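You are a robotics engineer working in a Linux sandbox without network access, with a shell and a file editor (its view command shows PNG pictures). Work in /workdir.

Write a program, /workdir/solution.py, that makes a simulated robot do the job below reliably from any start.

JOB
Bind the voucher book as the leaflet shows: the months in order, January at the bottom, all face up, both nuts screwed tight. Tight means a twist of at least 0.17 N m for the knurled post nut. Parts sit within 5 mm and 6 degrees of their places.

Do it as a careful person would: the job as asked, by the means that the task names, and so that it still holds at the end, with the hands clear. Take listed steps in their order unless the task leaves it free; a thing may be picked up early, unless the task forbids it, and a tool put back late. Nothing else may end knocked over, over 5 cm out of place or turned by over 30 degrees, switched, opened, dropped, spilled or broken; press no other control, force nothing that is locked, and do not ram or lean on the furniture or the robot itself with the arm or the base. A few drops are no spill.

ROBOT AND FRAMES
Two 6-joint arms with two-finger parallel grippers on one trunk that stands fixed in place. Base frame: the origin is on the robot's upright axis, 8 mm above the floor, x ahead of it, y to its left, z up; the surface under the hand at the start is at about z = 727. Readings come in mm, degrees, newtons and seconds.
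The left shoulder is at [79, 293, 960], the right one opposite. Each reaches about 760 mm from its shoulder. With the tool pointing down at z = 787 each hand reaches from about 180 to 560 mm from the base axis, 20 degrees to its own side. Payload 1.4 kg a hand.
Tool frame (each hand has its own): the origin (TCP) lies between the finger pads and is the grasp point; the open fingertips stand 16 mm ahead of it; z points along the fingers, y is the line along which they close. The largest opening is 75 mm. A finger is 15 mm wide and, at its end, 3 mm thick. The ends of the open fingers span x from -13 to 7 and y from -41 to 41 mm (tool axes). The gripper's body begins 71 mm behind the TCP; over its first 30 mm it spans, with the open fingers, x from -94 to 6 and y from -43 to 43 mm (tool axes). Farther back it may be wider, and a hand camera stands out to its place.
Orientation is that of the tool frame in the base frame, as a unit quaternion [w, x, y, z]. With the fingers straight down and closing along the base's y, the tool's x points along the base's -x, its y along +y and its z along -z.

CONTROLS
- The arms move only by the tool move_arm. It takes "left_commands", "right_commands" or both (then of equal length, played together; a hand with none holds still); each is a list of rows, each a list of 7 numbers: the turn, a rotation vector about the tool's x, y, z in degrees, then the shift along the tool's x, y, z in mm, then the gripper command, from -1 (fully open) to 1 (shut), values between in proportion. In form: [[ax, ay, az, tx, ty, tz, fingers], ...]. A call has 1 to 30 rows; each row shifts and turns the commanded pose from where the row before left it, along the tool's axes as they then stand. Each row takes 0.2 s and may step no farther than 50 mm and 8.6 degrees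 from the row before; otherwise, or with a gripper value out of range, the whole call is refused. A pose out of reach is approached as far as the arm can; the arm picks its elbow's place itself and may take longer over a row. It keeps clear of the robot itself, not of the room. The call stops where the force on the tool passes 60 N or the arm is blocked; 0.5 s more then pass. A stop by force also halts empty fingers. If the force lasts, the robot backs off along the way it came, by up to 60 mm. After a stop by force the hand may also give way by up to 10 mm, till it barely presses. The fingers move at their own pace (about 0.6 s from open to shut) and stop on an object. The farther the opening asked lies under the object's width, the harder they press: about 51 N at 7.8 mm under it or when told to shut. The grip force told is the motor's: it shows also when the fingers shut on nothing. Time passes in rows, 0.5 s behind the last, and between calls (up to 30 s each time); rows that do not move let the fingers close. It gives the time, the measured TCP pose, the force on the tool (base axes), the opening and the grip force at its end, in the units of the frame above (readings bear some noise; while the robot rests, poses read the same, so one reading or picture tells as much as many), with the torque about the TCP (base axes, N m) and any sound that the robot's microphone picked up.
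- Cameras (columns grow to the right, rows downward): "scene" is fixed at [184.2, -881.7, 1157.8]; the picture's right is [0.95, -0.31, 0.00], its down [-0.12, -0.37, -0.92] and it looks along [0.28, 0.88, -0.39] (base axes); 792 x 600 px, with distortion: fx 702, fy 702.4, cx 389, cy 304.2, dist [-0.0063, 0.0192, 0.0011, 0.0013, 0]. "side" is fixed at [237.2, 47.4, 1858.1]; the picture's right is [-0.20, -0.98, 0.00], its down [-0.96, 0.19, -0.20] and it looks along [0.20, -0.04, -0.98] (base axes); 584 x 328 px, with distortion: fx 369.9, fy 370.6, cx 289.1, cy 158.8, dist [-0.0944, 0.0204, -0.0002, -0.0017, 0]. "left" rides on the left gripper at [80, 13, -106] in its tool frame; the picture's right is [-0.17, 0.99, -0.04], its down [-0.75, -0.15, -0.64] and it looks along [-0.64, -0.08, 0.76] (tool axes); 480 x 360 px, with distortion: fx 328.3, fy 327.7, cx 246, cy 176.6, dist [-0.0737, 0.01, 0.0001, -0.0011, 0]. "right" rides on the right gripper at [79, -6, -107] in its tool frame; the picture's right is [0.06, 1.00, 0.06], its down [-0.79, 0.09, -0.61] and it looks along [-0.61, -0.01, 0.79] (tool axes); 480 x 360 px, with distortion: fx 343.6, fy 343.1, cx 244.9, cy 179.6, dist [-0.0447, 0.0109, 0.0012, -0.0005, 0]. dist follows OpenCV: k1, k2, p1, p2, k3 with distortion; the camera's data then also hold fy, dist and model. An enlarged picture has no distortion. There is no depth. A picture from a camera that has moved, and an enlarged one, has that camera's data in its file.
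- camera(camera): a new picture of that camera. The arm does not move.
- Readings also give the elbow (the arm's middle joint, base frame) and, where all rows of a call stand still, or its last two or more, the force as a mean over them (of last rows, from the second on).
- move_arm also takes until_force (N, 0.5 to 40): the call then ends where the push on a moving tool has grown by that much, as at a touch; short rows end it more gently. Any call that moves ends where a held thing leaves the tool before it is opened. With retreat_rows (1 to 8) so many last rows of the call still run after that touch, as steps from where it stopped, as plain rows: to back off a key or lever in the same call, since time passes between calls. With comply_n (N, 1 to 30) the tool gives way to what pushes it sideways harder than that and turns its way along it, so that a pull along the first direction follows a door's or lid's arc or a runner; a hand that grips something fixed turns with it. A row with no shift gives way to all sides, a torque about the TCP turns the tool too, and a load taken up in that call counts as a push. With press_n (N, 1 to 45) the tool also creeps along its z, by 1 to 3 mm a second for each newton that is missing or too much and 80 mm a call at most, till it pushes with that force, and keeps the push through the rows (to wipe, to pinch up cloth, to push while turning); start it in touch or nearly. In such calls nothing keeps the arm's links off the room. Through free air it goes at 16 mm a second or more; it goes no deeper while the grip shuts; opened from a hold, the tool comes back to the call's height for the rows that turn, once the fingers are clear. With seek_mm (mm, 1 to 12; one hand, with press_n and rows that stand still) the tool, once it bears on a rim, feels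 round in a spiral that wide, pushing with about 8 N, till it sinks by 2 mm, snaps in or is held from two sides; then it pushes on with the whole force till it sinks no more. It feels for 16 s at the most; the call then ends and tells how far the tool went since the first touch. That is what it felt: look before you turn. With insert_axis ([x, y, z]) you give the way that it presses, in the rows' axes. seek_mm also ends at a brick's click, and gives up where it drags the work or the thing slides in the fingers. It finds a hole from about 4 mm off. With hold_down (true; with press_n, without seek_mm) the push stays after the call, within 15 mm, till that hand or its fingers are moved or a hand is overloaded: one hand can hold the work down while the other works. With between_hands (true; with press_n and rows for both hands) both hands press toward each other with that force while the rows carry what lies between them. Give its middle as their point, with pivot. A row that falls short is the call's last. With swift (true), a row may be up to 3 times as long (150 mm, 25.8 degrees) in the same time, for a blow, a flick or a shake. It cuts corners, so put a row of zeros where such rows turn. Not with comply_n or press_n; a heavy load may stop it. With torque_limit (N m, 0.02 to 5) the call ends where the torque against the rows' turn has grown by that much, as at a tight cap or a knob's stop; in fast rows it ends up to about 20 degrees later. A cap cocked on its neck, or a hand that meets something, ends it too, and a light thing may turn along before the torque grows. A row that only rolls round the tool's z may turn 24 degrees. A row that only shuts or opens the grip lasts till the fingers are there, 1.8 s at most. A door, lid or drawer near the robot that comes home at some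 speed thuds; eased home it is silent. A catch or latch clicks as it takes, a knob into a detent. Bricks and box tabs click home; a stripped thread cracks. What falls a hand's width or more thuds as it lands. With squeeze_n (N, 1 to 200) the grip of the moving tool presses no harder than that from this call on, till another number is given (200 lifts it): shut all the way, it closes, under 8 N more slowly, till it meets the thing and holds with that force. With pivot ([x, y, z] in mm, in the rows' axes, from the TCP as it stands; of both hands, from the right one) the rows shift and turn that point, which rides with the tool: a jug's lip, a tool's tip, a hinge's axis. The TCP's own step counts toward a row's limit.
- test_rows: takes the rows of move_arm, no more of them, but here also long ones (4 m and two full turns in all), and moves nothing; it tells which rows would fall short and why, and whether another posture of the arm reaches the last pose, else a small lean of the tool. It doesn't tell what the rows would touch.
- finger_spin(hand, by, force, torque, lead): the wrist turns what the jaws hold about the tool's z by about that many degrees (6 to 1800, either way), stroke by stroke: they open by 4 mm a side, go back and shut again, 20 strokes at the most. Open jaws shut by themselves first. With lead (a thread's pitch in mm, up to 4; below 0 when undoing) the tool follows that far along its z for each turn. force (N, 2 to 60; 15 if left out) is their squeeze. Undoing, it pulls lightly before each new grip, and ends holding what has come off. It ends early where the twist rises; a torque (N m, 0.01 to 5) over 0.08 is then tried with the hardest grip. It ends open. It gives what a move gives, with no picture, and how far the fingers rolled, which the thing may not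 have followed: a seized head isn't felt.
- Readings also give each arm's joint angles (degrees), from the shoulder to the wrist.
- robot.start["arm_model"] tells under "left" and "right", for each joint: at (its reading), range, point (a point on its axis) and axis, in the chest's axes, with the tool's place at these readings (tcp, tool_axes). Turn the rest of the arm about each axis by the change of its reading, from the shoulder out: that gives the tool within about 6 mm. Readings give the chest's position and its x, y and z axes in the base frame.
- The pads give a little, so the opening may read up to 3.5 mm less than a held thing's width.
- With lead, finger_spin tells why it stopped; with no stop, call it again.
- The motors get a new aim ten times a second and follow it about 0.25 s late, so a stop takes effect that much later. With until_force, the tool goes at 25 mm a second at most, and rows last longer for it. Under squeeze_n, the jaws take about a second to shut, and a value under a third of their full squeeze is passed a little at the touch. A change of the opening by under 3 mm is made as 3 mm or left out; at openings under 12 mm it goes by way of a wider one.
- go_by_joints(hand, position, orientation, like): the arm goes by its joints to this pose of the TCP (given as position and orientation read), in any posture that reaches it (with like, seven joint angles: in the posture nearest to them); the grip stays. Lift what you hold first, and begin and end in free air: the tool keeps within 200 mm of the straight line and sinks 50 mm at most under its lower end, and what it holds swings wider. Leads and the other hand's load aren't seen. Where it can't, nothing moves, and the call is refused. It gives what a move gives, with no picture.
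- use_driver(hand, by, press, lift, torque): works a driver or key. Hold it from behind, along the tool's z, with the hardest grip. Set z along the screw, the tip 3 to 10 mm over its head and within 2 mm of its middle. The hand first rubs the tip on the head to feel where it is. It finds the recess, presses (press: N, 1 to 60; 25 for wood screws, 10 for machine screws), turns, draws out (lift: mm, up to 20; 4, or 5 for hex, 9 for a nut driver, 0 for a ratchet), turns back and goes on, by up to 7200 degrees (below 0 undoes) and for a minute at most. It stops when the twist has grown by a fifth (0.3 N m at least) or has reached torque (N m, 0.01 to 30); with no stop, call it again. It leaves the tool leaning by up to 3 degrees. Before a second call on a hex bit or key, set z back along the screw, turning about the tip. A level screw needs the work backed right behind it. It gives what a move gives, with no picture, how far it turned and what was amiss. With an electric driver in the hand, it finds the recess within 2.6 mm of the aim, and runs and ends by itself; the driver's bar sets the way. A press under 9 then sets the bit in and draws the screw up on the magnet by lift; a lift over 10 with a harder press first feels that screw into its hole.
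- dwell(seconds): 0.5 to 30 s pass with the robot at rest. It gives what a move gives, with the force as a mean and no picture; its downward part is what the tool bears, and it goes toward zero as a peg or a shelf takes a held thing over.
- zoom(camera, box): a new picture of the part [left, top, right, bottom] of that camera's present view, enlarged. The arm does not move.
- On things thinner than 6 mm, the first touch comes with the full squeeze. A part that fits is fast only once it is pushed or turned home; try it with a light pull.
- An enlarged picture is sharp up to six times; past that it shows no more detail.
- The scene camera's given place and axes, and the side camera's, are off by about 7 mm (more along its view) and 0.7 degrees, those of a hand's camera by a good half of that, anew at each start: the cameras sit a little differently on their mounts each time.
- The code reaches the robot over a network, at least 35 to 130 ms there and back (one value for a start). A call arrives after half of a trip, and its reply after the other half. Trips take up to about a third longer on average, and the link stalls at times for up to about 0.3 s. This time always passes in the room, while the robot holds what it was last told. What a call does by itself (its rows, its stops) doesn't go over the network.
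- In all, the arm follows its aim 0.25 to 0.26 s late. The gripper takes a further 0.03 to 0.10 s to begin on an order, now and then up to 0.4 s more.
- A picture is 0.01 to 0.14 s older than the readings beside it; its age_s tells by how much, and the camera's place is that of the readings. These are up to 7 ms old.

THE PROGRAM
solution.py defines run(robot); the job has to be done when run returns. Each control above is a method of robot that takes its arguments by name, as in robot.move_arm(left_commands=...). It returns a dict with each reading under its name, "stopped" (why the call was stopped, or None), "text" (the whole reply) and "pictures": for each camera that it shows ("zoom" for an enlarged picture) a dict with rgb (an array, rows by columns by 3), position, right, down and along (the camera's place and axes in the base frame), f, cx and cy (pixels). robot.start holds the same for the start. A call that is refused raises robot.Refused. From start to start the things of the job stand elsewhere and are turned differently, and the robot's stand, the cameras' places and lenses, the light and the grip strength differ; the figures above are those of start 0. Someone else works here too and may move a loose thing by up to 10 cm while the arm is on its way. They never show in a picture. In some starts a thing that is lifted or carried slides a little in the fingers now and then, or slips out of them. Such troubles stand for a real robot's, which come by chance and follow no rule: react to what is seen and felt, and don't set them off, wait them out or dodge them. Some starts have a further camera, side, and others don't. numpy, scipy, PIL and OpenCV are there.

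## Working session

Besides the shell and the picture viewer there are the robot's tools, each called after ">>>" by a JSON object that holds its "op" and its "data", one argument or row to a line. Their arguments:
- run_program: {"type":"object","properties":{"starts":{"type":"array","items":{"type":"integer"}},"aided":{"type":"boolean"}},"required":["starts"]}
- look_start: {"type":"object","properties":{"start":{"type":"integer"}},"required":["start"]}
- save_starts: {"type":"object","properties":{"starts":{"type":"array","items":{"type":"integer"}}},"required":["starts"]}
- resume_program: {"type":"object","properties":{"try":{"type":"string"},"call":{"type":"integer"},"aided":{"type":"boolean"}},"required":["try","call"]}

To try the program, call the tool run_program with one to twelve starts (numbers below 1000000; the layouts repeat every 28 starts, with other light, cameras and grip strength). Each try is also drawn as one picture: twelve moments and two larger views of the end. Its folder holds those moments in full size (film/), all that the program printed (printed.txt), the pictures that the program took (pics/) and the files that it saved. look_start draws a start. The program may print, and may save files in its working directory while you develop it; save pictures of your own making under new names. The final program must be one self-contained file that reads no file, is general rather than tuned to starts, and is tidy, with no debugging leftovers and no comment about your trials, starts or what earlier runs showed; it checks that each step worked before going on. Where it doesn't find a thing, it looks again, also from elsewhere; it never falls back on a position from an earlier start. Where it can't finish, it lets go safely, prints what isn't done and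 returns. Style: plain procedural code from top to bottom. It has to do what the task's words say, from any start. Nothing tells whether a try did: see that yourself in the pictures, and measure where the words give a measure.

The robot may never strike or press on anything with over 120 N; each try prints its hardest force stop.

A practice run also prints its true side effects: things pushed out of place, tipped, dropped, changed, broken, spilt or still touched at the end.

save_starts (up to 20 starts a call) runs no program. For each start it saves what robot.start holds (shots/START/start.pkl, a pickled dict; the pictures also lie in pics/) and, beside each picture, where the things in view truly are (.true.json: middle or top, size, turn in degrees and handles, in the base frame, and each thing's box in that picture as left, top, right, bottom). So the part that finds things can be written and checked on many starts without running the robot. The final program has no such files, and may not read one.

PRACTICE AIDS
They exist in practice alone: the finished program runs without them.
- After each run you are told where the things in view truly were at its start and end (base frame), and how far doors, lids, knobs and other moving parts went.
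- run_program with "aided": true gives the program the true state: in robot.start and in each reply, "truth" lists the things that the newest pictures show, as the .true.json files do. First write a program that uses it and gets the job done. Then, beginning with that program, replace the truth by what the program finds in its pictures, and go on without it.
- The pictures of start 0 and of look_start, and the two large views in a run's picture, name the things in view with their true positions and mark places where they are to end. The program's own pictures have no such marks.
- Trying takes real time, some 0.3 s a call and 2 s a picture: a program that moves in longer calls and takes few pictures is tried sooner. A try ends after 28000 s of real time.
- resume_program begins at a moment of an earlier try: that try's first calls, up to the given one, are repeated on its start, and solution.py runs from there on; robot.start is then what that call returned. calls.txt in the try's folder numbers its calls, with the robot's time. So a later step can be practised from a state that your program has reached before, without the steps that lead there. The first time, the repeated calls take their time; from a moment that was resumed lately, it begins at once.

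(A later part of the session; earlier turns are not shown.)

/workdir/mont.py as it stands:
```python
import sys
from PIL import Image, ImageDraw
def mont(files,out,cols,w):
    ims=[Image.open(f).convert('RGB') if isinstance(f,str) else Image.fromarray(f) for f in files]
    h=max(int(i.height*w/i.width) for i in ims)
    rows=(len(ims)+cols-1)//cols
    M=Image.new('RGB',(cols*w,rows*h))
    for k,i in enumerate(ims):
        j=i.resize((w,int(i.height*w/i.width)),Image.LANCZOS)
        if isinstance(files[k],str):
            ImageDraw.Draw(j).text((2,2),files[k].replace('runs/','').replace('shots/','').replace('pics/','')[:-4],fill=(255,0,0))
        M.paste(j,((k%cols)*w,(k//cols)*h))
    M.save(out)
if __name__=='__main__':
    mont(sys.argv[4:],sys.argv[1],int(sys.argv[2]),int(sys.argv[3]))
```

```bash
cd /workdir && cat src/h_look.py src/e_parts.py; cat R B T P; cat ed.py; ls; ls runs/062_start125/pics | sed -n 540,640p | tr '\n' ' '
```

```text
# ---------------------------------------------------------------- looking

def survey(w, nudge=0.0):
    """Pictures of the whole table from both hands."""
    pictures = []
    for hand in HANDS:
        use(w, hand)
        travel(w, hand, park_pose(w, hand), FULL_OPENING)
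        for pose in survey_poses(w, hand, nudge):
            follow(w, hand, swing(w[hand], aimed(w, hand), pose) + [pose])
            pictures.append(snap(w, hand))
    return pictures


def view_pose(w, hand, pose, distance):
    """A pose from which the hand's camera looks at a part as steeply and freely as it can."""
    arm, boxes, mount = w[hand], room(w), w[hand]["mount"]
    focus = apply(mount, np.array([0, -0.17, 1]) * distance)
    free = free_view(arm["lens"], mount, FULL_OPENING)
    ring = apply(pose, [(x, y, 0) for x in (-62, -30, 0, 30, 72) for y in (-28, 0, 28)])
    inward, options = bearing(arm["base"] - pose[:3, 3]), []
    for turn, pitch, lean in itertools.product(range(-120, 121, 20), (30, 15, 0, -15), range(0, 51, 10)):
        tool = tool_pose(pose[:3, 3], inward + turn, 0, math.copysign(lean, turn)) @ frame(rot(y=pitch)) @ frame(None, -focus)
        camera = tool @ mount
        slant = math.degrees(math.acos((camera[2, 3] - pose[2, 3]) / norm(camera[:3, 3] - pose[:3, 3])))
        hidden = 1 - sample(free, pixels(arm["lens"], apply(inv(camera), ring))).mean()
        options.append((max(slant, 12) + 60 * hidden + 0.06 * norm(rotvec(inv(tool) @ aimed(w, hand))), tool))
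    for _, tool in sorted(options, key=lambda option: option[0]):
        if slack(arm, tool) > 4 and clearance(w, hand, boxes, tool, FULL_OPENING) > 18:
            return tool
    return park_pose(w, hand) if distance > 400 else view_pose(w, hand, pose, distance + 50)


def by_the_posts(w, pose, reach=90):
    return norm(pose[:2, 3] - w["parts"]["back"][:2, 3]) < reach


def on_posts(w, picture, name):
    """Looks for a part on the posts by its print, and notes its pose if it is there."""
    kind, depth = kind_of(name), (POSTS[0, 2] - stack_height(w)) * w["scale"]
    guesses = [seat(w, kind, height) @ frame(rot(droop, 0, turn))
               for height in np.arange(-depth, 4, 4) for droop in (0, 14) for turn in (-3, 0, 3)]
    score, pose = find_print(picture, kind, w["scale"], w["prints"][name], guesses)
    log("PRINT", name, round(float(score), 2), difference(w["parts"][name], pose))
    if score > SAME_PRINT:
        w["parts"][name] = pose
    return score > SAME_PRINT


def is_part(w, picture, name, found):
    """Whether a fit shows this very part."""
    kind, pose, scale = kind_of(name), found["pose"], w["scale"]
    if any(kind_of(other) == kind and other != name and norm((pose - at)[:3, 3]) < 18 for other, at in w["parts"].items()):
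        return False
    if kind in PRINTED and by_the_posts(w, pose, 50):
        return name in w["prints"] and find_print(picture, kind, scale, w["prints"][name], [pose])[0] > SAME_PRINT
    if kind == "nut":
        return True
    if found["kind"] == "edge":
        # The leaflet's white margin looks like the bar's narrow side.
        sight = (pose - picture["camera"])[:3, 3]
        behind = pose[:3, 3] - 30 * sight / sight[2]
        return found["score"] > 0.85 and not by_the_posts(w, pose, 50) and not on_leaflet(w, behind)
    if found["score"] < 0.7 or pose[2, 3] > w["table"] + 45 and not by_the_posts(w, pose, 50):
        return False
    if kind == "bundle":
        costs, unmoved = month_costs([picture], pose, scale), norm((pose - w["parts"][name])[:2, 3]) < 25
        return costs[MONTHS.index(name)] <= min(costs.min(), 2.5) + unmoved
    return True


def recognise(w, picture, name, reach, turn=None):
    """Looks for a part round its last place, and notes its pose and its print if it is there."""
    kind, last, scale = kind_of(name), w["parts"][name], w["scale"]
    if name in w["prints"] and by_the_posts(w, last, 60) and on_posts(w, picture, name):
        return True
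    yaws = None if turn is None or kind == "nut" else bearing(last[:3, 0]) + np.arange(-turn, turn + 1, 3)
    lifts = [0]
    if kind == "nut":
        lifts += [(SIZE["back"][2] + stack_height(w) + over_bar) * scale for over_bar in (-SIZE["bar"][2], 3)]
    if name in LAYERS:
        others = [-3, 10, *range(stack_height(w) + 7, 130 * by_the_posts(w, last), 12)]
        lifts = [last[2, 3] - resting(w, kind)]
        lifts += [lift * scale for lift in others if abs(lift * scale - lifts[0]) > 5]
    fits = []
    for shape, lift in [(kind, lift) for lift in lifts] + [("edge", 0)] * (kind == "bar"):
        fits += [found for found in candidates(w, [picture], shape, (*last[:2, 3], resting(w, shape) + lift), reach, 5, yaws)
                 if is_part(w, picture, name, found)]
        if any(kind == "nut" or found["score"] > 0.85 for found in fits):
            break
    if fits:
        found = max(fits, key=lambda found: (found["kind"] == kind, found["merit"]))
        log("SEEN", name, found["kind"], round(found["score"], 2), difference(last, found["pose"]))
        w["parts"][name] = found["pose"]
        if kind == "bar":
            w["on edge"] = found["kind"] == "edge"
        if kind in PRINTED and (name not in w["prints"] or min(found["score"], found["seen"]) > 0.8):
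            w["prints"][name] = relief(picture, kind, scale, found["pose"])
    return bool(fits)


def wide_views(w, hand, pose):
    """Pictures of the surroundings of a pose, one after the other."""
    for step in ((0, 0, 0), (-50, 80, 0), (50, 80, 0), (50, -80, 0), (-50, -80, 0)):
        travel(w, hand, view_pose(w, hand, shifted(pose, step), 300), FULL_OPENING)
        yield snap(w, hand)


def look(w, hand, name, tool=None):
    """Finds a loose part from close by; if it has gone, searches round its place and then the whole table."""
    use(w, hand)
    for distance, last_try in ((195, False), (215, False), (250, True)):
        last = w["parts"][name]
        travel(w, hand, view_pose(w, hand, last, distance) if tool is None else tool, FULL_OPENING)
        close, tool = snap(w, hand), None
        seen = recognise(w, close, name, 40, 24) or recognise(w, close, name, 130)
        if not seen and not any(recognise(w, picture, name, 190) for picture in wide_views(w, hand, last)):
            w["surveys"] += 1
            if w["surveys"] <= MOST_SURVEYS:
                w["parts"].update(find_parts(w, survey(w), [part for part in ORDER if part not in w["bound"]]))
            break
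        if (seen or last_try) and norm((w["parts"][name] - last)[:3, 3]) < 35:
            for other in neighbours(w, name, 125):
                if sample(close["free"], project(close, apply(w["parts"][other], corners(kind_of(other), 1)))).sum() > 2:
                    recognise(w, close, other, 50, 30)
            return
    raise RuntimeError(f"{name} wasn't where it had been")


def find_book(w, picture):
    """Looks for the book by the topmost print or by its bare back, and notes its pose if it is there."""
    printed, scale = [name for name in w["bound"] if name in w["prints"]], w["scale"]
    if not printed:
        return recognise(w, picture, "back", 130)
    kind, height = kind_of(printed[-1]), sum(SIZE[kind_of(name)][2] for name in printed) * scale
    top = shifted(w["parts"]["back"], height * UP)
    guesses = [pose @ turn for _, pose in search([picture], kind, scale, top[:3, 3], 130) for turn in (np.eye(4), HALF_TURN)]
    score, pose = find_print(picture, kind, scale, w["prints"][printed[-1]], guesses + [top])
    log("BOOK", round(float(score), 2), difference(top, pose))
    if score > 0.8:
        w["parts"]["back"] = levelled(pose, np.clip(top[2, 3], pose[2, 3] - 2, pose[2, 3] + 4) - height)
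    return score > 0.8


def off_its_post(w, name):
    return w["parts"][name][:3, 3] - post_tips(w)[NUTS.index(name)]


def on_its_post(w, name):
    return off_its_post(w, name)[2] > 0 and norm(off_its_post(w, name)[:2]) < 15


def look_at_book(w):
    """Finds the book anew; the nuts that are on it go along."""
    mounted = [name for name in NUTS if name in w["bound"] or on_its_post(w, name)]
    use(w, BINDER)
    for _ in range(3):
        last = w["parts"]["back"]
        top = shifted(last, stack_height(w) * w["scale"] * UP)
        travel(w, BINDER, view_pose(w, BINDER, top, 300 - stack_height(w)), FULL_OPENING)
        if not any(find_book(w, picture) for picture in itertools.chain([snap(w, BINDER)], wide_views(w, BINDER, top))):
            break
        for name in mounted:
            w["parts"][name] = shifted(w["parts"][name], -off_its_post(w, name) * (1, 1, 0))
        if norm((w["parts"]["back"] - last)[:3, 3]) < 30:
            return
    raise RuntimeError("the book isn't to be seen")

# ---------------------------------------------------------------- knowing where the parts are

def kind_of(name):
    return "bundle" if name in MONTHS else name.split()[-1]


def shape_of(w, name):
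    return "edge" if name == "bar" and w["on edge"] else kind_of(name)


def post_contrast(pictures, pose, scale):
    """How clearly two upright posts stand on a back at this pose."""
    contrasts = []
    for picture, post in itertools.product(pictures, POSTS):
        axis = apply(pose, [post * (1, 1, share) * scale for share in np.linspace(0.1, 0.95, 30)])
        aside = np.cross(UP, axis[0] - picture["camera"][:3, 3])
        places = [project(picture, axis + aside * offset / norm(aside)) for offset in (-6, 0, 6)]
        left, middle, right = (sample(picture["tone"], at) for at in places)
        ridge = np.minimum(norm(middle - left), norm(middle - right)) - norm(left - right)
        contrasts += list(np.clip(ridge, 0, 0.2)[sample(picture["free"], places[1]) > 0.99])
    return np.mean(contrasts) if len(contrasts) > 10 else 0.0


def likeness(pictures, kind, pose, scale):
    """Over 1 where the face at this pose is coloured like such a part, and the right way round."""
    if kind == "bundle":
        return print_contrast(pictures, pose, scale) / 0.2
    areas = {"cover": (((-40, 40), (-22, -3)), ((-32, 32), (5, 25))), "bar": (((-30, 30), (-4, 4)),) * 2,
             "back": (((-65, 65), (-30, 0)), ((-30, 30), (0, 30))), "nut": (((5, 9), (-4, 4)), ((-1, 1), (-1, 1))),
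             "edge": (((-50, 50), (-2, 2)), ((-50, 50), (-36, 36)))}
    patches = [patch(pictures, pose, scale, *area) for area in areas[kind]]
    if patches[0] is None or patches[1] is None:
        return 0.0
    first, second = (np.median(values, 0) + 5 for values in patches)
    if kind == "cover":
        return min(first[1] / second[1] / 2, second[0] / second[1] / 1.25 + first[1] / second[1] / 50)
    if kind == "back":
        return min(first[0] / first[1], second[0] / second[1]) / 1.3
    if kind == "nut":
        return min(first[0] / first[2] / 1.5, first[0] / second[0] / 1.1)
    # The rack's rails are shaped like the bar's narrow side, but are browner than the table.
    greyer = second[0] / second[2] * first[2] / first[0] / 1.04 if kind == "edge" else np.inf
    return min(1.5 * first.min() / first.max(), greyer)


def on_leaflet(w, point):
    return bool(w["leaflet"]) and (np.abs(apply(inv(w["leaflet"][0]), point)) < w["leaflet"][1]).all()


def candidates(w, pictures, kind, centre, reach, most, yaws=None):
    """Fits of a kind of part round centre whose edges and colours are right, best first."""
    found, scale = [], w["scale"]
    for match_score, pose in search(pictures, kind, scale, centre, reach, yaws, most):
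        if on_leaflet(w, pose[:3, 3]):
            continue
        best = nearest(pictures, pose)
        if yaws is None and kind in ("bundle", "cover"):
            pose = max(pose, pose @ HALF_TURN, key=lambda turned: likeness(best, kind, turned, scale))
        if yaws is None and kind == "back":
            pose = max(pose, pose @ HALF_TURN, key=lambda turned: post_contrast(best, turned, scale))
        result = fit(best, kind, scale, pose, 3 if kind in ("cover", "bar") else 1, 3)
        if 0.3 < result["score"] < 0.75 and kind in PRINTED + ("bar",):
            tilted = fit(best, kind, scale, fit(best, kind, scale, result["pose"], 8, 10)["pose"], 8, 10)
            result = tilted if tilted["score"] > result["score"] + 0.08 else result
        # Brass that mirrors a lamp loses its colour, so a clear outline is enough for a nut.
        alike = likeness(best, kind, result["pose"], scale) > 1 or kind == "nut" and match_score > 0.55
        if result["score"] > 0.55 and result["seen"] > 0.45 and alike:
            found.append(dict(result, kind=kind, merit=result["score"] + match_score, pictures=best))
    return sorted(found, key=lambda result: -result["merit"])


def covered(w, parts, point):
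    """Whether a point lies over or under one of the parts."""
    return any((np.abs(apply(inv(pose), point)[:2]) < corners(kind_of(name), w["scale"])[0, :2]).all()
               for name, pose in parts.items() if name != "rack")


def find_parts(w, pictures, names):
    """The poses of those of the named parts that the survey's pictures show."""
    parts, scale = {}, w["scale"]

    def anywhere(kind, most, lifts=(0,)):
        found = [result for lift in lifts
                 for result in candidates(w, pictures, kind, (520, 30, resting(w, kind) + lift), (350, 620), most)]
        return sorted((r for r in found if not covered(w, parts, r["pose"][:3, 3])), key=lambda r: -r["merit"])

    on_rack = (0, SIZE["rack"][2] * scale)
    for name, lifts in (("back", (0,)), ("cover", on_rack)):
        if name in names:
            parts.update(zip([name], (result["pose"] for result in anywhere(name, 6, lifts))))
    months, found = [name for name in MONTHS if name in names], anywhere("bundle", 18)
    if months and found:
        costs = np.array([month_costs(r["pictures"], r["pose"], scale) + 3 * (1.6 - r["merit"]) for r in found])
        costs = np.minimum(costs[:, [MONTHS.index(name) for name in months]], 3)
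        log("month costs", costs[linear_sum_assignment(costs)], len(found))
        parts.update({months[j]: found[i]["pose"] for i, j in zip(*linear_sum_assignment(costs)) if costs[i, j] < 3})
    if "bar" in names:
        parts.update(zip(["bar"], (result["pose"] for result in anywhere("bar", 20, on_rack))))
    parts.update(zip([name for name in NUTS if name in names], (result["pose"] for result in anywhere("nut", 8))))
    return parts


def find_leaflet(w, pictures):
    """The box that the leaflet fills, as its pose and half size, from the straight white edge of its foot; or None."""
    cell, half, middle, found = 3.0, 200, np.array([740, 30, w["table"]]), []
    tones = np.float32(np.log(colours(pictures, frame(None, middle), level_grid((0, 0, 0), half, half, cell)) + 20))
    white = 2 * tones.min(2) - tones.max(2)
    for yaw in range(-130, -50):
        grid = level_grid((0, 0, 0), 180, 50, cell) @ rot(z=yaw).T
        rows = sample(white, grid[..., :2] / cell + half)
        sums = np.cumsum(np.nan_to_num(np.clip(rows[4:] - rows[:-4], 0, 0.4)) - 0.28, 1)
        runs = sums - np.minimum.accumulate(sums, 1)
        i, j = np.unravel_index(runs.argmax(), runs.shape)
        found.append((runs[i, j], yaw, grid[i + 2, sums[i, :j + 1].argmin()], grid[i + 2, j]))
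    _, yaw, first, last = max(found, key=lambda rated: rated[0])
    pose = hinge("z", yaw, middle + (first + last) / 2) @ frame(rot(x=LEAFLET_SLOPE)) @ frame(None, (0, 150, -100))
    return (pose, (norm(last - first) / 2, 200, 100)) if norm(last - first) > 300 else None


def rack_under(w, parts):
    """The pose of the rack, with y away from the robot, from the cover or the bar that lies on it; or None."""
    for name, offset in (("cover", 22), ("bar", -43)):
        if name in parts and parts[name][2, 3] > resting(w, name) + 6:
            pose = levelled(parts[name], resting(w, "rack"))
            return (pose if pose[0, 1] > 0 else pose @ HALF_TURN) @ frame(None, (0, offset * w["scale"], 0))
    return None

#!/bin/bash
# ./R run call [parts...]: driver that resumes from a checkpoint
run=$1; n=$2; shift; shift
cat > /workdir/solution.py <<F
import sys; sys.path.insert(0,'/workdir')
from harness import *
def run(robot):
    w=from_ck(robot,'$run',$n);names=[x.replace('_',' ') for x in "$*".split()]
    whole=not names
    if whole: names=m.ORDER[len(w["bound"]):]
    for n in names:
        if not m.insist(w,18,m.advance,n): break
        if n in m.LAYERS: del w["parts"][n]
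        if n in m.ORDER: w["bound"].append(n)
    if whole: log("END",len(w["bound"]));m.withdraw(w)
    checkpoint(w,'end')
F
#!/bin/bash
for d in runs/$1; do echo $d $(grep ^CK $d/log.txt | tail -1 | awk '{print $NF}'); grep MISHAP $d/log.txt | sed 's/stopped.*hand): //' | cut -c8-50 | uniq -c | tr -s ' ' | tr '\n' ';'; echo; grep ^STEP $d/log.txt | cut -c6- | uniq -c | awk '$1>1{printf "%s:%s%s%s ", substr($2,1,3),$3=="nut"?$4:$3,substr($NF,1,1),($1>1?"x"$1:"")}'; echo; done
#!/usr/bin/env python
import sys,re,glob
for g in sys.argv[1:]:
  for d in sorted(glob.glob(f'/workdir/runs/{g}')):
    print(d[14:]);cur=[];n=0
    for l in open(d+'/log.txt'):
        if "'squeeze_n': 200" in l: cur=[]
        mm=re.search(r'p=(\[.*?\]) F=(\[.*?\]) M=(\[.*?\]) gap=(\S+) grip=(\S+)',l)
        if mm: cur.append([eval(x) for x in mm.groups()])
        if l.startswith('TWIST') and n<3:
            n+=1;z0=cur[0][0][2];print(f'  g{cur[0][3]} f{cur[0][4]:.0f}',' '.join(f'{z0-c[0][2]:.0f}/{c[1][2]:.0f}/{c[2][2]*100:.0f}' for c in cur[1:]))
#!/usr/bin/env python
import sys; sys.path.insert(0,'/workdir')
import glob,pickle,cv2,os
from mont import mont
d=sorted(glob.glob('/workdir/runs/'+sys.argv[1]))[-1];ns=[]
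for a in sys.argv[2].split(','):
    a=a.split('-');ns+=range(int(a[0]),int(a[-1])+1)
ims=[]
for n in ns:
    if os.path.exists(f'{d}/p/{n}.pkl'):
        im=pickle.load(open(f'{d}/p/{n}.pkl','rb'))['rgb'].copy();cv2.putText(im,str(n),(5,25),0,.9,(255,0,0),2);ims.append(im)
mont(ims,'/workdir/v/a.jpg',int(sys.argv[3]) if len(sys.argv)>3 else 5,int(sys.argv[4]) if len(sys.argv)>4 else 300)
import re
def sub(f,a,b):
    f=F(f);s=open(f).read(); assert s.count(a)==1,(f,a,s.count(a)); open(f,'w').write(s.replace(a,b))
def F(f):
    import glob
    return glob.glob(f'/workdir/src/{f}_*.py')[0] if len(f)==1 else f
def func(f,name,new):
    f=F(f);s=open(f).read(); i=s.index(f'\ndef {name}(')+1; mm=re.search(r'\n\n\n(?=\S)',s[i:]); j=i+mm.start() if mm else len(s.rstrip('\n'))
    open(f,'w').write(s[:i]+new.strip('\n')+s[j:] if new else s[:i]+s[j+3:])
B
L
P
R
S
T
__pycache__
a.out
b.out
bak
cover_test.py
dead1.txt
dev.py
drag_test.py
e1.py
ed.py
f0.txt
f1.txt
final.py
final_solution.py
full_dev.py
fz.py
fz2.py
grip_test.py
harness.py
lib.py
lift_test.py
main.py
mont.py
nut_test.py
o1.txt
o2.txt
obs5.pkl
pics
runs
sg
shots
sim.out
sim.py
solution.py
src
src_old
st_back.pkl
st_cover.pkl
start0
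t1.py
t10.py
t11.py
t12.py
t13.py
t14.py
t15.py
t16.py
t17.py
t18.py
t19.py
t2.py
t20.py
t21.py
t22.py
t23.py
t24.py
t25.py
t3.py
t4.py
t40.py
t41.py
t42.py
t43.py
t44.py
t45.py
t46.py
t47.py
t48.py
t49.py
t5.py
t50.py
t51.py
t52.py
t6.py
t60.py
t61.py
t62.py
t63.py
t64.py
t65.py
t66.py
t67.py
t68.py
t69.py
t7.py
t70.py
t71.py
t72.py
t8.py
t80.py
t81.py
t82.py
t83.py
t84.py
t85.py
t86.py
t87.py
t88.py
t89.py
t9.py
thread_test.py
tight_test.py
v
vis.py
```

```bash
cd /workdir && cat harness.py full_dev.py final.py; ls runs/062_start125/pics | grep png | sed -n 130,200p | tr '\n' ' '
```

```text
"""Development wrapper: logs every call, keeps truth, writes checkpoints."""
from dev import *
import traceback
LOG=[None]
def log(*a):
    if LOG[0] is None: LOG[0]=open('log.txt','w')
    print(*a,file=LOG[0],flush=True)
class Logged:
    def __init__(s,robot,n=0):
        LOG[0]=None
        s.r=robot; s.start=robot.start; s.Refused=robot.Refused; s.n=n; s.T={}; s.raw={}; s.note(robot.start)
    def note(s,rep):
        if rep.get('truth'):
            s.last=rep['truth']
            s.T.update(things(rep['truth']))
            s.raw.update({(t['name'].split()[0].capitalize() if 'bundle' in t['name'] else t['name'].split()[-1]):dict(t,n=s.n) for t in rep['truth']})
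    def __getattr__(s,name):
        def call(**k):
            rep=getattr(s.r,name)(**k); s.n+=1; s.note(rep)
            if name in('camera','zoom'): log(f'  #{s.n} {name} {k}'); return rep
            hs=[h for h in m.HANDS if h+'_commands' in k or k.get('hand')==h] or m.HANDS
            o={a:b for a,b in k.items() if 'commands' not in a}
            for h in hs:
                if h+'_position' in rep:
                    log(f"  #{s.n} t={rep['clock']:.1f} {name} {h[0]} n={len(k.get(h+'_commands',[]))} {o or ''} p={rep[h+'_position']} F={rep.get(h+'_mean force',rep[h+'_wrist_force'])} M={rep[h+'_moment']} gap={rep[h+'_opening']} grip={rep[h+'_finger_force']} {rep['stopped'] or ''}",{a:b for a,b in rep.items() if not a.startswith(('left_','right_','chest','left joints','right joints','stopped')) and a not in('stopped','text','clock','pictures','truth')} or '')
            if name!='move_arm': log('     ',[l for l in rep['text'].split('\n') if not l.startswith(('left_','right_','chest','clock'))])
            return rep
        return call
def save(x,name): pickle.dump(x,open(name,'wb'))
def tr(robot,n):
    t=robot.raw.get(n); return None if t is None else (n,t['n'],t['centre'],t['yaw'],t['tilt'],t['foot_top_z'])
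m.log=log
def after_survey(robot,s):
    import t10
    w,pics,T=None,None,None
    st,pics,T=pickle.load(open(f'/workdir/runs/007_start{s}/survey.pkl','rb'))
    w=pickle.load(open(f'/workdir/runs/007_start{s}/w.pkl','rb')); w0=m.begin(Fake(st))
    for h in m.HANDS: w[h]['aim']=m.to_read(w0[h],m.park_pose(w0,h))
    w['robot']=Logged(robot,72); w['reply']=robot.start
    return w,[fat(p,w) for p in pics],T
def checkpoint(w,name):
    R=w['robot'];log('CK',R.n,str(name)[:22].replace(chr(10),''),round(time.time()-T0));save({k:v for k,v in w.items() if k not in('robot','reply')},f'ck{R.n}.pkl')
T0=time.time()
m.checkpoint=checkpoint
if not hasattr(m,'snap0'):
    m.snap0=m.snap
    def snap(w,hand,box=None):
        p=m.snap0(w,hand,box);os.makedirs('p',exist_ok=True);q=slim(p);q['n']=w['robot'].n;save(q,f"p/{q['n']}.pkl");return p
    m.snap=snap
def from_ck(robot,run,n):
    w=pickle.load(open(glob.glob(f'/workdir/runs/{run}*/ck{n}.pkl')[0],'rb'));w['robot']=Logged(robot,n);w['reply']=robot.start;w.setdefault('surveys',0);w.setdefault('turns',0);w.setdefault('knocks',0);w.setdefault('steps',[]);w.setdefault('twists',{});w.setdefault('on edge',False);add_leaflet(w,run);w.setdefault('mishaps',[]);w.setdefault('prints',{});[w[h].setdefault('stand',np.eye(4)) for h in m.HANDS];return w
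def surveyed(robot,s):
    w,pics,T=after_survey(robot,s);st=pickle.load(open(f'/workdir/runs/007_start{s}/survey.pkl','rb'))[0];w0=m.begin(Fake(st))
    for h in m.HANDS: w[h]={**w0[h],**w[h]}
    w['bound']=[];w['parts']['rack']=m.rack_under(w,w['parts']);return w
def add_leaflet(w,run):
    if 'leaflet' in w: return
    d=sorted(glob.glob(f'/workdir/runs/{run}*'))[0];[w[h].setdefault('stand',np.eye(4)) for h in m.HANDS];w.setdefault('on edge',False)
    n=sorted(int(re.findall(r'ck(\d+)',f)[0]) for f in glob.glob(d+'/ck*.pkl'))[1]
    w['leaflet']=m.find_leaflet(w,[fat(pickle.load(open(f,'rb')),w) for f in glob.glob(d+'/p/*.pkl') if int(os.path.basename(f)[:-4])<=n])
import sys; sys.path.insert(0,'/workdir')
from harness import *
def run(robot):
    m.run(Logged(robot))
import glob,re
s=''.join(open(f).read().strip('\n')+'\n\n\n' for f in sorted(glob.glob('/workdir/src/*.py'))).rstrip()+'\n'
s=''.join(l for l in s.splitlines(True) if not re.match(r'\s*(log|checkpoint)\(',l))
s=re.sub(r'\n{4,}','\n\n\n',s)
compile(s,'final','exec')
open('/workdir/final_solution.py','w').write(s)
for n in set(re.findall(r'^def (\w+)',s,re.M))|set(re.findall(r'\b[A-Z][A-Z_]{2,}\b',s)):
    if len(re.findall(r'\b'+n+r'\b',s))<2 and 'cv2.'+n not in s: print('unused',n)
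print(len(s.splitlines()),'lines; longest',max(map(len,s.splitlines())),sum(len(l)>120 for l in s.splitlines()))
```

```bash
cd /workdir && cat src/f_room.py src/g_plan.py
```

```text
# ---------------------------------------------------------------- keeping clear

def stack_height(w):
    return sum(SIZE[kind_of(name)][2] for name in w["bound"] if name not in NUTS)


def blocks(w, name):
    """A part as boxes, each given by its lowest and its highest corner, at nominal size."""
    length, width, height = SIZE[shape_of(w, name)]
    a, b = length / 2, width / 2
    if name == "rack":
        return [((-a, -b, -height), (RAIL_WIDTH - a, b, 0)), ((a - RAIL_WIDTH, -b, -height), (a, b, 0)),
                ((-a, -6, -height), (a, 6, -4))]
    spans = [((-a, -b, -height), (a, b, 0))]
    if name in MONTHS:
        y = 18 * (MONTHS.index(name) % 3 - 1)
        spans.append(((a, y - 8, -height), (a + 12, y + 8, 0)))
    if name == "back":
        half = 13 if "bar" in w["bound"] else 7
        spans += [((x - half, y - half, 0), (x + half, y + half, z + half)) for x, y, z in POSTS]
        spans.append(((-66, -29, -height), (75, 29, stack_height(w) - 4)))
    return spans


def room(w, *without):
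    """The boxes of all that is in the way: the matrices that lead into them, their half sizes and their owners."""
    boxes = [(inv(pose @ frame(None, np.add(low, high) * w["scale"] / 2)), np.subtract(high, low) * w["scale"] / 2, name)
             for name, pose in w["parts"].items() if name not in without for low, high in blocks(w, name)]
    if w["leaflet"]:
        boxes.append((inv(w["leaflet"][0]), w["leaflet"][1], "leaflet"))
    return [np.array(column) for column in zip((np.eye(4), TRUNK, "trunk"), *boxes)]


def distances(boxes, pose, balls):
    """From each box to the nearest of some balls (x, y, z, radius) that ride on a pose."""
    into, halves, _ = boxes
    beyond = np.abs(apply(pose, balls[:, :3]) @ into[:, :3, :3].transpose(0, 2, 1) + into[:, None, :3, 3]) - halves[:, None]
    return (norm(np.maximum(beyond, 0)) + np.minimum(beyond.max(2), 0) - balls[:, 3]).min(1)


def neighbours(w, name, reach):
    """The loose parts round a part, nearest first."""
    pose, boxes = w["parts"][name], room(w, name)
    owners = dict.fromkeys(boxes[2][distances(boxes, pose, part_balls(w, name)).argsort()].tolist())
    return [other for other in owners
            if other in ORDER and other not in w["bound"] and norm((w["parts"][other] - pose)[:3, 3]) < reach]


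@functools.lru_cache(None)
def hand_balls(gap):
    balls = [(x, y, -75, 14) for x in (-80, -56, -32, -8) for y in (-36, -12, 12, 36)]
    balls += [(-44, 0, z, radius) for z, radius in ((-105, 36), (-135, 36), (-170, 48))]
    balls += [(x, 0, -115, 12) for x in range(0, 80, 12)] + [(92, y, -116, 19) for y in (-8, 8)]
    for z, side in itertools.product((14.5, 11, 7, 2, -4, -11, -19, -28, -38, -52), (-1, 1)):
        radius = np.interp(z, (-48, -14, 16), (19, 5, 3)) / 2
        rear = np.interp(z, (-45, -32, -5, 16), (-94, -61, -25, -4.5)) + 1.4 * radius
        balls += [(x, side * (gap / 2 + radius), z, radius)
                  for x in np.linspace(rear, 7 - radius, 2 + int(-rear / (4 + radius)))]
    return np.array(balls)


def part_balls(w, name):
    length, width, height = SIZE[kind_of(name)]
    xs = np.linspace(-length / 2, length / 2 + 12 * (name in MONTHS), 2 + length // 10)
    ys = np.linspace(-width / 2, width / 2, 2 + width // 10)
    return np.array([(x, y, 2 - height, 0) for x in xs for y in ys]) * w["scale"]


def clearance(w, hand, boxes, pose, gap):
    """How far a hand at this pose, and what it holds, is from the boxes and the table."""
    bodies = [(pose, hand_balls(round(gap)))]
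    if w[hand]["load"]:
        bodies.append((pose @ w[hand]["held"], part_balls(w, w[hand]["load"])))
    return min(min(distances(boxes, at, balls).min(), (apply(at, balls[:, :3])[:, 2] - balls[:, 3]).min() - w["table"])
               for at, balls in bodies)


def raised(arm, pose, z):
    """The pose lifted to a height, and drawn in or out as far as the reach demands."""
    inward = (arm["base"] - pose[:3, 3]) * (1, 1, 0)
    options = [shifted(pose, UP * max(0, z - pose[2, 3]) + inward * step / norm(inward))
               for step in (0, 10, 20, -20, 35, -40, 50, 70, -70)]
    return max(options, key=lambda option: min(2, slack(arm, option)))


def travel(w, hand, goal, gap=None):
    """Goes to a pose in free air by the lowest way that keeps clear."""
    arm, start, boxes = w[hand], aimed(w, hand), room(w, w[hand]["load"])
    gaps = (opening(w, hand), opening(w, hand) if gap is None else gap)
    needed = min(12, clearance(w, hand, boxes, start, gaps[0]) - 1, clearance(w, hand, boxes, goal, gaps[1]) - 1)
    ways = []
    for height in (0, 70, 120, 175, 230):
        stops = [start, raised(arm, start, w["table"] + height), raised(arm, goal, w["table"] + height), goal]
        way = [pose for a, b in zip(stops, stops[1:]) if not np.allclose(a, b) for pose in swing(arm, a, b, 20)]
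        ways.append((min(clearance(w, hand, boxes, pose, gaps[1]) for pose in way + [goal]), way))
        if ways[-1][0] >= needed:
            break
    follow(w, hand, max(ways, key=lambda rated: rated[0])[1][:-1] + [goal], gap)
    trim(w, hand)


def use(w, hand):
    """Parks the other arm."""
    other = OTHER[hand]
    if norm(aimed(w, other)[:3, 3] - park_pose(w, other)[:3, 3]) > 30:
        travel(w, other, park_pose(w, other))


# ---------------------------------------------------------------- planning

def grasp(w, kind, heading, pitch, along=0.0, lean=0.0):
    """The tool's pose on a part, with the fingertips as low as its underside."""
    pose = tool_pose((0, 0, 0), heading, 0, lean) @ frame(rot(y=pitch))
    pinch = apply(pose, (0, 0, 12))
    lowest = apply(pose, [(x, y * SIZE[kind][1], 16) for x in (-4.5, 7) for y in (-0.5, 0.5)])[:, 2].min()
    return shifted(pose, rot(z=heading) @ (along * w["scale"], 0, 0) - (*pinch[:2], lowest + SIZE[kind][2] * w["scale"]))


def binding_grasps(w, kind):
    """The grasps by which a part is put on the posts, with the camera looking down on it."""
    if kind == "nut":
        return [grasp(w, kind, heading, 0) @ frame(None, (0, 0, -2)) for heading in range(0, 360, 15)]
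    return [grasp(w, kind, heading, 25, -10) for heading in ((0, 180) if kind == "bar" else (0,))]


def carrying_grasps(w, kind):
    """The grasps by which a part may be moved on the table, surest first."""
    if kind == "back":
        height = max(85, stack_height(w) + 18) * w["scale"]
        return [tool_pose((x * w["scale"], y * w["scale"], height), heading, pitch)
                for pitch in (-30, -45, -10) for heading in (-100, -80, -125, -55, 90) for x, y, _ in POSTS]
    if kind == "nut":
        return [grasp(w, kind, heading, pitch) for pitch in (0, -20, 25, -40) for heading in range(0, 360, 30)]
    ways = [(0, 0, 0), (15, 0, 0), (-15, 0, 0), (25, 0, 0), (-28, 0, 0), (0, -22, 0), (0, 22, 0), (-28, 15, 0),
            (-41, 15, 0), (-43, 30, 0)]
    if kind == "bar":
        ways += [(pitch, along, side * 10) for pitch, along in ((0, 0), (-28, 0), (-40, 20)) for side in (-1, 1)]
    return [grasp(w, kind, heading, *way) for way in ways for heading in (0, 180)]


def dragging_grasps(w, kind):
    """The grasps at the very end of a part, by which it may be drawn along the table."""
    ways = [] if kind in ("nut", "back") else [(-35, 16), (-41, 10), (-45, 6), (-48, 5)]
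    return [grasp(w, kind, heading, pitch, SIZE[kind][0] / 2 - inset) for pitch, inset in ways for heading in (0, 180)]


def spread(w, kind):
    """How wide the fingers open round a part."""
    return 36 if kind == "back" else round(min(FULL_OPENING, SIZE[kind][1] * w["scale"] + 15))


def in_reach(arm, tool):
    return min(slack(arm, tool), slack(arm, shifted(tool, LIFT * UP)))


def can_grip(w, hand, name, tool, boxes, margin=0):
    return (in_reach(w[hand], tool) > 3 + margin
            and distances(boxes, tool, hand_balls(spread(w, kind_of(name)))).min() > 1 + 0.7 * margin)


def suits_binding(w, book, margin=0):
    """Whether the binding hand can thread parts and turn nuts on a back at this pose."""
    arm, top, grip = w[BINDER], shifted(book, POSTS[0, 2] * w["scale"] * UP), binding_grasps(w, "bundle")[0]
    tools = [top @ frame(rot(z=turn), step) @ grip for turn, step in ((0, (0, 0, -50)), (0, (0, 0, 30)), (-15, (35, 0, 20)), (0, (0, -55, 20)))]
    tools += [nut_pose(w, tip + height * UP, turn) for tip in apply(book, POSTS * w["scale"])
              for height, turn in ((50, STROKE / 2), (20, 0), (20, -STROKE / 2))]
    return all(slack(arm, tool) > 2 + margin for tool in tools)


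def nut_pose(w, position, turn=0.0):
    return tool_pose(position, bearing(w[BINDER]["base"] - position) + turn)


def free_spot(w, name, rating, suits):
    """The pose on the table with the lowest rating that suits and leaves room round the part, or None."""
    boxes, balls, z = room(w, name), part_balls(w, name), resting(w, kind_of(name))
    spots = [hinge("z", yaw, (x, y, z)) for y in range(-360, 390, 30) for x in range(280 + abs(y) // 5, 600, 25)
             for yaw in range(-180, 180, 15)]
    return next((spot for spot in sorted(spots, key=rating) if suits(spot) and distances(boxes, spot, balls).min() > 14), None)


def plan_carry(w, hand, name, rating, suits):
    """A grasp and a free spot for moving a part with this hand, or None."""
    pose, boxes = w["parts"][name], room(w, name)
    grips = [grip for grip in carrying_grasps(w, kind_of(name)) if can_grip(w, hand, name, pose @ grip, boxes)]
    for grip in grips[:6]:
        spot = free_spot(w, name, rating, lambda spot: can_grip(w, hand, name, spot @ grip, boxes, 5) and suits(spot))
        if spot is not None:
            return grip, spot
    return None


def plan_handover(w, hand, name, grips):
    """A move after which the binding hand can take the part by one of these grasps."""
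    pose, boxes = w["parts"][name], room(w, name)

    def effort(spot):
        from_book = norm(spot[:3, 3] - w["parts"]["back"][:3, 3])
        return norm(spot[:3, 3] - pose[:3, 3]) + abs(rotvec(inv(pose) @ spot)[2]) - min(from_book, 180)

    return plan_carry(w, hand, name, effort,
                      lambda spot: any(can_grip(w, BINDER, name, spot @ grip, boxes, 10) for grip in grips))


def plan_book(w, hand):
    """A move that brings the back well within the binding hand's reach and away from the other parts."""
    boxes, balls = room(w, "back"), part_balls(w, "back")

    def hindrance(spot):
        if not -135 < bearing(spot[:3, 0]) < -45 or spot[1, 3] < 0:
            return 1000
        return spot[0, 3] + 0.9 * abs(spot[1, 3] - 240) - 2 * min(40, distances(boxes, spot, balls).min())

    return plan_carry(w, hand, "back", hindrance, lambda spot: suits_binding(w, spot, 8))


def plan_aside(w, hand, name, other):
    """A move that takes a part out of the way of another one."""
    pose, keep_off = w["parts"][name], np.array([w["parts"][other][:2, 3], w["parts"]["back"][:2, 3], (430, -40)])

    def effort(spot):
        crowding = np.maximum(0, 220 - norm(keep_off - spot[:2, 3])).sum()
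        return norm(spot[:3, 3] - pose[:3, 3]) + abs(rotvec(inv(pose) @ spot)[2]) + 3 * crowding

    return plan_carry(w, hand, name, effort, lambda spot: norm(spot[:2, 3] - keep_off[0]) > 240)


def plan_drag(w, hand, name):
    """A grasp and a spot for drawing a far part nearer; or None."""
    pose, boxes, balls = w["parts"][name], room(w, name), part_balls(w, name)
    inward, tightest = w[hand]["base"] - pose[:3, 3], min(4, distances(boxes, pose, balls).min() - 0.5)
    grips = [grip for grip in dragging_grasps(w, kind_of(name)) if can_grip(w, hand, name, pose @ grip, boxes)]
    if not grips or on_rack(w, name):
        return None

    def free(spot):
        return distances(boxes, spot, balls).min() > tightest and can_grip(w, hand, name, spot @ grips[0], boxes)

    ways = [[shifted(pose, length * rot(z=bearing(inward) + slant)[:, 0]) for length in range(10, int(norm(inward[:2])) - 610, 10)]
            for slant in (0, -20, 20)]
    way = max((list(itertools.takewhile(free, way)) for way in ways), key=len)
    return (grips[0], way[-1]) if len(way) >= 3 else None


def blade(w, hand, point, normal, depth, lean, roll):
    """The pose at which the shut fingers, leaning outward, touch an upright face at a point of its foot.

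    With a roll, it is their front corner that reaches the point.
    """
    side = 1 if lean > 0 else -1
    pose = tool_pose(point, bearing(point - w[hand]["base"]) - 90 * side, 0, lean)
    if roll:
        return pose @ hinge("z", side * roll) @ frame(None, (-6.5, -2.5 * side, -15.5))
    pose, balls = pose @ frame(None, (0, -3 * side, -16)), hand_balls(0)
    centres = apply(pose, balls[:, :3]) - point
    low = centres[:, 2] - balls[:, 3] < depth
    return shifted(pose, -normal * (centres[low] @ normal - balls[low, 3]).min())


def on_rack(w, name):
    pose, rack = w["parts"][name], w["parts"].get("rack")
    return (rack is not None and shape_of(w, name) in ("cover", "bar") and pose[2, 3] > resting(w, name) + 4 - tilt(pose)
            and abs(apply(inv(rack), pose[:3, 3])[1]) < 60 * w["scale"] and norm(pose[:3, 3] - rack[:3, 3]) < 100)


def pushes(w, hand, name, bold):
    """Ways to push a part: the touch's point and normal in its frame, the fingers' roll, and the poses that it runs through."""
    kind, scale = shape_of(w, name), w["scale"]
    a, b, height = np.array(SIZE[kind]) * scale / (2, 2, 1)
    pose = levelled(w["parts"][name], w["parts"][name][2, 3])
    if kind == "edge":
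        # Drawing its top along tips the bar over, where a push on its side would slide it.
        for side, x in itertools.product((-1, 1), (0, -0.3 * a, 0.3 * a, -0.7 * a, 0.7 * a)):
            yield (np.array([x, -0.3 * side * b, 0]), np.array([0, side, 0]), 33,
                   [pose @ frame(None, (0, -side * step, 0)) for step in (0, 10, 20)])
        return
    if on_rack(w, name):
        rack = w["parts"]["rack"]
        far = np.sign(pose[:3, 1] @ rack[:3, 1])
        x = np.clip(apply(inv(pose), rack[:3, 3])[0], -8, 8)
        yield (np.array([x, far * b, 1 - 0.9 * height]), np.array([0, far, 0]), 0,
               [shifted(pose, -rack[:3, 1] * step) for step in range(0, 150, 10)])
        if not bold:
            return

    def slide(point, force):
        spin = np.cross(point, force)[2] / (0.65 * math.hypot(a, b)) ** 2
        share = 10 / norm(force + np.cross(spin * UP, point))
        return hinge("z", math.degrees(spin * share), force * share)

    touches = [((x * a, side * b), (0, side)) for side in (-1, 1) for x in (0, -0.2, 0.2, -0.45, 0.45, -0.8, 0.8)]
    touches += [((side * a, y * b), (side, 0)) for side in (-1, 1) for y in ((0,) if b < 20 else (-0.6, 0, 0.6))
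                if side < 0 or name not in MONTHS or abs(y * b / 18 - (MONTHS.index(name) % 3 - 1)) > 0.5]
    for (point, normal), slant in itertools.product(touches, (0, -20, 20)):
        point, normal = np.r_[point, -height], np.r_[normal, 0]
        step = slide(point, rot(z=slant) @ -normal)
        yield point, normal, 0, list(itertools.accumulate([pose] + [step] * (9 if normal[0] else 11), np.matmul))
    for point in hole_points(w, kind, 0.25):
        inward = (w[hand]["base"] - apply(pose, point)) * (1, 1, 0) @ pose[:3, :3]
        if (norm(inward) > 660 or bold) and kind != "nut":
            step = slide(point, inward / norm(inward))
            yield point, -inward / norm(inward), 33, [pose, pose @ step, pose @ step @ step]


def plan_push(w, hand, name, bold):
    """A push that brings a part nearer or frees it, or None.

    It is given by the tool's way, the part's pose after it, and how far below that way the soft arm is to aim.
    A bold push may nudge other parts.
    """
    kind, boxes, balls, arm = kind_of(name), room(w, name), part_balls(w, name), w[hand]
    grips, racked = carrying_grasps(w, kind), on_rack(w, name)
    others = room(w, name, "rack") if racked else boxes
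    far_grips = [grasp(w, kind, heading, *way) for heading in (0, 180) for way in ((0, 0), (-41, 15))]

    def settled(pose):
        rests = racked and apply(inv(w["parts"]["rack"]), pose[:3, 3])[1] > -43 * w["scale"]
        return levelled(pose, resting(w, kind) + rests * SIZE["rack"][2] * w["scale"])

    def trouble(pose):
        beyond = 18 - max(slack(w[h], shifted(pose @ grip, LIFT * UP)) for h in HANDS for grip in far_grips)
        remote = min(norm((apply(pose, hole_points(w, kind)) - w[h]["base"])[:, :2]).min() for h in HANDS) - 640
        return max(0, beyond) + 2 * max(0, remote) + max(0, 14 - distances(others, pose, balls).min())

    start = settled(w["parts"][name])
    tightest, now, options = min(3, distances(others, start, balls).min() - 0.5), trouble(start), []
    for point, normal, roll, poses in pushes(w, hand, name, bold):
        touches = 0
        for count, pose in enumerate(map(settled, poses[1:]), 2):
            touches += distances(others, pose, balls).min() < tightest
            if touches > 3 * bold or pose[0, 3] < 280:
                break
            fallen = pose[2, 3] < start[2, 3] - 1
            if count > 2 and not (fallen and distances(boxes, pose, balls).min() < 0):
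                cost = trouble(pose) + count / 2 + 3 * touches + 50 * (fallen and kind == "bar") + roll / 3
                options.append((cost, point, normal, roll, poses[:count], pose))
    plans = []
    for cost, point, normal, roll, poses, end in sorted(options, key=lambda option: option[0]):
        if len(plans) >= 12 or cost > now + 40:
            break
        path = [(apply(pose, point), pose[:3, :3] @ normal) for pose in [poses[0] @ frame(None, (0 if roll else 7) * normal)] + poses]
        # The fingers' sloping rear edge rides up on a part, unless they stand steeply.
        sideways = math.sin(math.radians(bearing(path[0][1]) - bearing(path[0][0] - arm["base"])))
        leans = [15, 25, 35, 42, 48, 52, 55, 58, 60, -15, -25] + [-35, -42, -48, -52, -55] * (abs(sideways) < 0.45)
        for lean in math.copysign(1, sideways) * np.array(leans):
            if in_reach(arm, blade(w, hand, *path[0], -point[2], lean, roll)) < 0:
                continue
            way = [blade(w, hand, *touch, -point[2], lean, roll) for touch in path]
            if (all(slack(arm, tool) > 0 for tool in way)
                    and all(distances(others, tool, hand_balls(0)).min() > 1 for tool in way[:2 if bold else None])):
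                grippable = any(can_grip(w, h, name, end @ grip, boxes, 6) for h in HANDS for grip in grips)
                plans.append((cost - 45 * grippable, way, end, 14 if roll else 2))
                break
    best = min(plans, key=lambda plan: plan[0], default=None)
    return best[1:] if best and (best[0] < now - 4 or shape_of(w, name) == "edge") else None


def steps(w, name, hands):
    """What could be done next toward binding a part, best first: the deed, the hand, the part and the plan, or None."""
    kind, pose, boxes = kind_of(name), w["parts"][name], room(w, name)
    if name == "back":
        yield from (("carry", hand, name, plan_book(w, hand)) for hand in sorted(hands, key=lambda hand: hand != BINDER))
    elif shape_of(w, name) != "edge":
        grips = [grip for grip in binding_grasps(w, kind) if can_grip(w, BINDER, name, pose @ grip, boxes)]
        if grips and BINDER in hands:
            yield "bind", BINDER, name, [min(grips, key=lambda grip: abs(joints(w[BINDER], pose @ grip)[0][5]))]
        for grips in (binding_grasps(w, kind), [grasp(w, kind, 0, pitch) for pitch in (0, -28)]):
            yield from (("carry", hand, name, plan_handover(w, hand, name, grips)) for hand in hands)
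        yield from (("drag", hand, name, plan_drag(w, hand, name)) for hand in hands)
    # Where many pushes haven't freed a part, its neighbours are in the way.
    for other in neighbours(w, name, 160 * (w["steps"].count(("push", name)) > 4)):
        yield from (("carry", hand, other, plan_aside(w, hand, other, name)) for hand in hands)
    if name != "back":
        yield from (("push", hand, name, plan_push(w, hand, name, bold)) for bold in (False, True) for hand in hands)
    for other in neighbours(w, name, 220):
        yield from (("carry", hand, other, plan_aside(w, hand, other, name)) for hand in hands)
    for other in neighbours(w, name, 150):
        yield from (("push", hand, other, plan_push(w, hand, other, False)) for hand in hands)
    yield "look", hands[0], name, [pose]


def next_step(w, name, hands):
    return next(step for step in steps(w, name, hands) if step[-1])
```

```bash
cd /workdir && ls runs/062_start125/pics | tr '\n' ' ' | cut -c1-3000; echo; ls runs/062_start125/film; cat dev.py | head -60
```

```text
000_left.json 000_left.png 000_right.json 000_right.png 000_scene.json 000_scene.png 000_side.json 000_side.png 005_left.json 005_left.png 008_left.json 008_left.png 010_left.json 010_left.png 013_left.json 013_left.png 015_left.json 015_left.png 017_left.json 017_left.png 020_left.json 020_left.png 022_left.json 022_left.png 024_left.json 024_left.png 027_left.json 027_left.png 030_left.json 030_left.png 032_left.json 032_left.png 035_left.json 035_left.png 037_left.json 037_left.png 039_left.json 039_left.png 042_left.json 042_left.png 044_left.json 044_left.png 049_right.json 049_right.png 052_right.json 052_right.png 054_right.json 054_right.png 057_right.json 057_right.png 059_right.json 059_right.png 061_right.json 061_right.png 064_right.json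 064_right.png 066_right.json 066_right.png 069_right.json 069_right.png 071_right.json 071_right.png 074_right.json 074_right.png 076_right.json 076_right.png 079_right.json 079_right.png 081_right.json 081_right.png 083_right.json 083_right.png 086_right.json 086_right.png 088_right.json 088_right.png 094_left.json 094_left.png 107_left.json 107_left.png 111_right.json 111_right.png 131_left.json 131_left.png 143_left.json 143_left.png 145_left.json 145_left.png 146_zoom.json 146_zoom.png 147_zoom.json 147_zoom.png 152_left.json 152_left.png 155_left.json 155_left.png 159_left.json 159_left.png 161_left.json 161_left.png 181_left.json 181_left.png 200_left.json 200_left.png 215_left.json 215_left.png 225_left.json 225_left.png 227_left.json 227_left.png 228_zoom.json 228_zoom.png 229_zoom.json 229_zoom.png 234_left.json 234_left.png 237_left.json 237_left.png 241_left.json 241_left.png 244_right.json 244_right.png 262_left.json 262_left.png 273_left.json 273_left.png 275_left.json 275_left.png 276_zoom.json 276_zoom.png 277_zoom.json 277_zoom.png 282_left.json 282_left.png 284_left.json 284_left.png 288_left.json 288_left.png 290_left.json 290_left.png 297_left.json 297_left.png 299_left.json 299_left.png 306_left.json 306_left.png 312_left.json 312_left.png 319_left.json 319_left.png 325_left.json 325_left.png 332_left.json 332_left.png 338_left.json 338_left.png 345_left.json 345_left.png 351_left.json 351_left.png 358_left.json 358_left.png 364_left.json 364_left.png 371_left.json 371_left.png 377_left.json 377_left.png 384_left.json 384_left.png 390_left.json 390_left.png 397_left.json 397_left.png 403_left.json 403_left.png 409_left.json 409_left.png 416_left.json 416_left.png 422_left.json 422_left.png 429_left.json 429_left.png 435_left.json 435_left.png 441_left.json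 441_left.png 448_left.json 448_left.png 454_left.json 454_left.png 460_left.json 460_left.png 467_left.json 467_left.png 

00_0s.png
01_27s.png
02_61s.png
03_87s.png
04_160s.png
05_208s.png
06_291s.png
07_368s.png
08_512s.png
09_632s.png
10_825s.png
11_899s.png
import os; os.environ["OPENBLAS_NUM_THREADS"]="1"
import pickle,glob,json,time,sys,os,re
import numpy as np, cv2
np.set_printoptions(precision=2,suppress=True,linewidth=200)
def source(): return ''.join(open(f).read() for f in sorted(glob.glob('/workdir/src/*.py'))).rstrip()+'\n'
import types,linecache
linecache.cache['/workdir/main.py']=(0,None,source().splitlines(True),'/workdir/main.py')
m=types.ModuleType('m'); exec(compile(source(),'/workdir/main.py','exec'),m.__dict__); sys.modules['m']=m; m.log=print
from mont import mont
def things(L):
    T={}
    for t in L:
        n=t['name'].split()[0].capitalize() if 'bundle' in t['name'] else t['name'].split()[-1]
        b='bundle' in t['name']
        c=np.array([*t['centre'][:2],t['foot_top_z'][1] if n!='back' else t['foot_top_z'][0]+6])-b*m.rot(z=t['yaw'])@[6,0,0]
        T[n]=m.frame(m.rot(z=t['yaw']),c)
        if n=='back': T['scale']=(t['size'][0]+t['size'][2])/279; T['table']=t['foot_top_z'][0]
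    return T
def truth(s): return things([t for f in glob.glob(f'/workdir/shots/{s}/pics/*.true.json') for t in json.load(open(f))['things']])
def draw(p,items=(),k=1):
    im=cv2.resize(p['rgb'],None,fx=k,fy=k,interpolation=cv2.INTER_CUBIC)
    for kind,scale,T,col in items:
        P=m.outline(kind)[0]*scale if isinstance(kind,str) else np.array(kind,float)*scale
        for u in m.project(p,m.apply(T,P)): cv2.circle(im,tuple(((np.clip((u+.5)*k-.5,-99,9999))*16).round().astype(int).tolist()),12,col,-1,cv2.LINE_AA,4)
    return im
def ortho(pics,T,xr,yr,k=1):
    U,V=np.meshgrid(np.arange(xr[0],xr[1],1/k),-np.arange(-yr[1],-yr[0],1/k)); G=m.apply(T,np.stack([U,V,0*U],-1));a=0;b=1e-30
    for p in pics:
        uv=m.project(p,G);wt=(m.sample(p['free'],uv)/m.norm(G-p['camera'][:3,3])**8)[...,None];a=a+wt*m.sample(p['rgb'],uv);b=b+wt
    return (a/b).astype(np.uint8)
def slim(p): return {k:v for k,v in p.items() if k not in('tone','free')}
def fat(p,w=None):
    p['tone']=np.log(p['rgb'].astype(np.float32)+40)*1.15
    if w: m.register(w,p)
    return p
class Fake:
    def __init__(s,st): s.start=st
cv2.setNumThreads(1)
if __name__=='__main__': open('/workdir/main.py','w').write(source())
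```

>>> {"op": "save_starts", "data": {
  "starts": [125]
}}

```text
shots/125: start.pkl, pics/000_scene.true.json, pics/000_right.true.json, pics/000_left.true.json, pics/000_side.true.json
```

```bash
cd /workdir && python -c "
from mont import mont
import cv2
ims=[]
for n in (273,282,284,288,290,297,299,306):
    im=cv2.imread(f'runs/062_start125/pics/{n}_left.png')[...,::-1].copy();cv2.putText(im,str(n),(5,25),0,.9,(255,0,0),2);ims.append(im)
mont(ims,'v/a.jpg',4,440)
"; cat runs/062_start125/pics/290_left.json | head -40
```

```text
{"position": [318.7, 236.7, 1031.0], "right": [-0.8913, 0.4419, -0.1011], "down": [0.4252, 0.8922, 0.1521], "along": [0.1574, 0.0925, -0.9832], "f": 329.9, "cx": 225.8, "cy": 177.6, "fy": 331.2, "dist": [-0.0347, 0.012, -0.0007, -0.0001, 0], "model": "radial", "age_s": 0.034}
```

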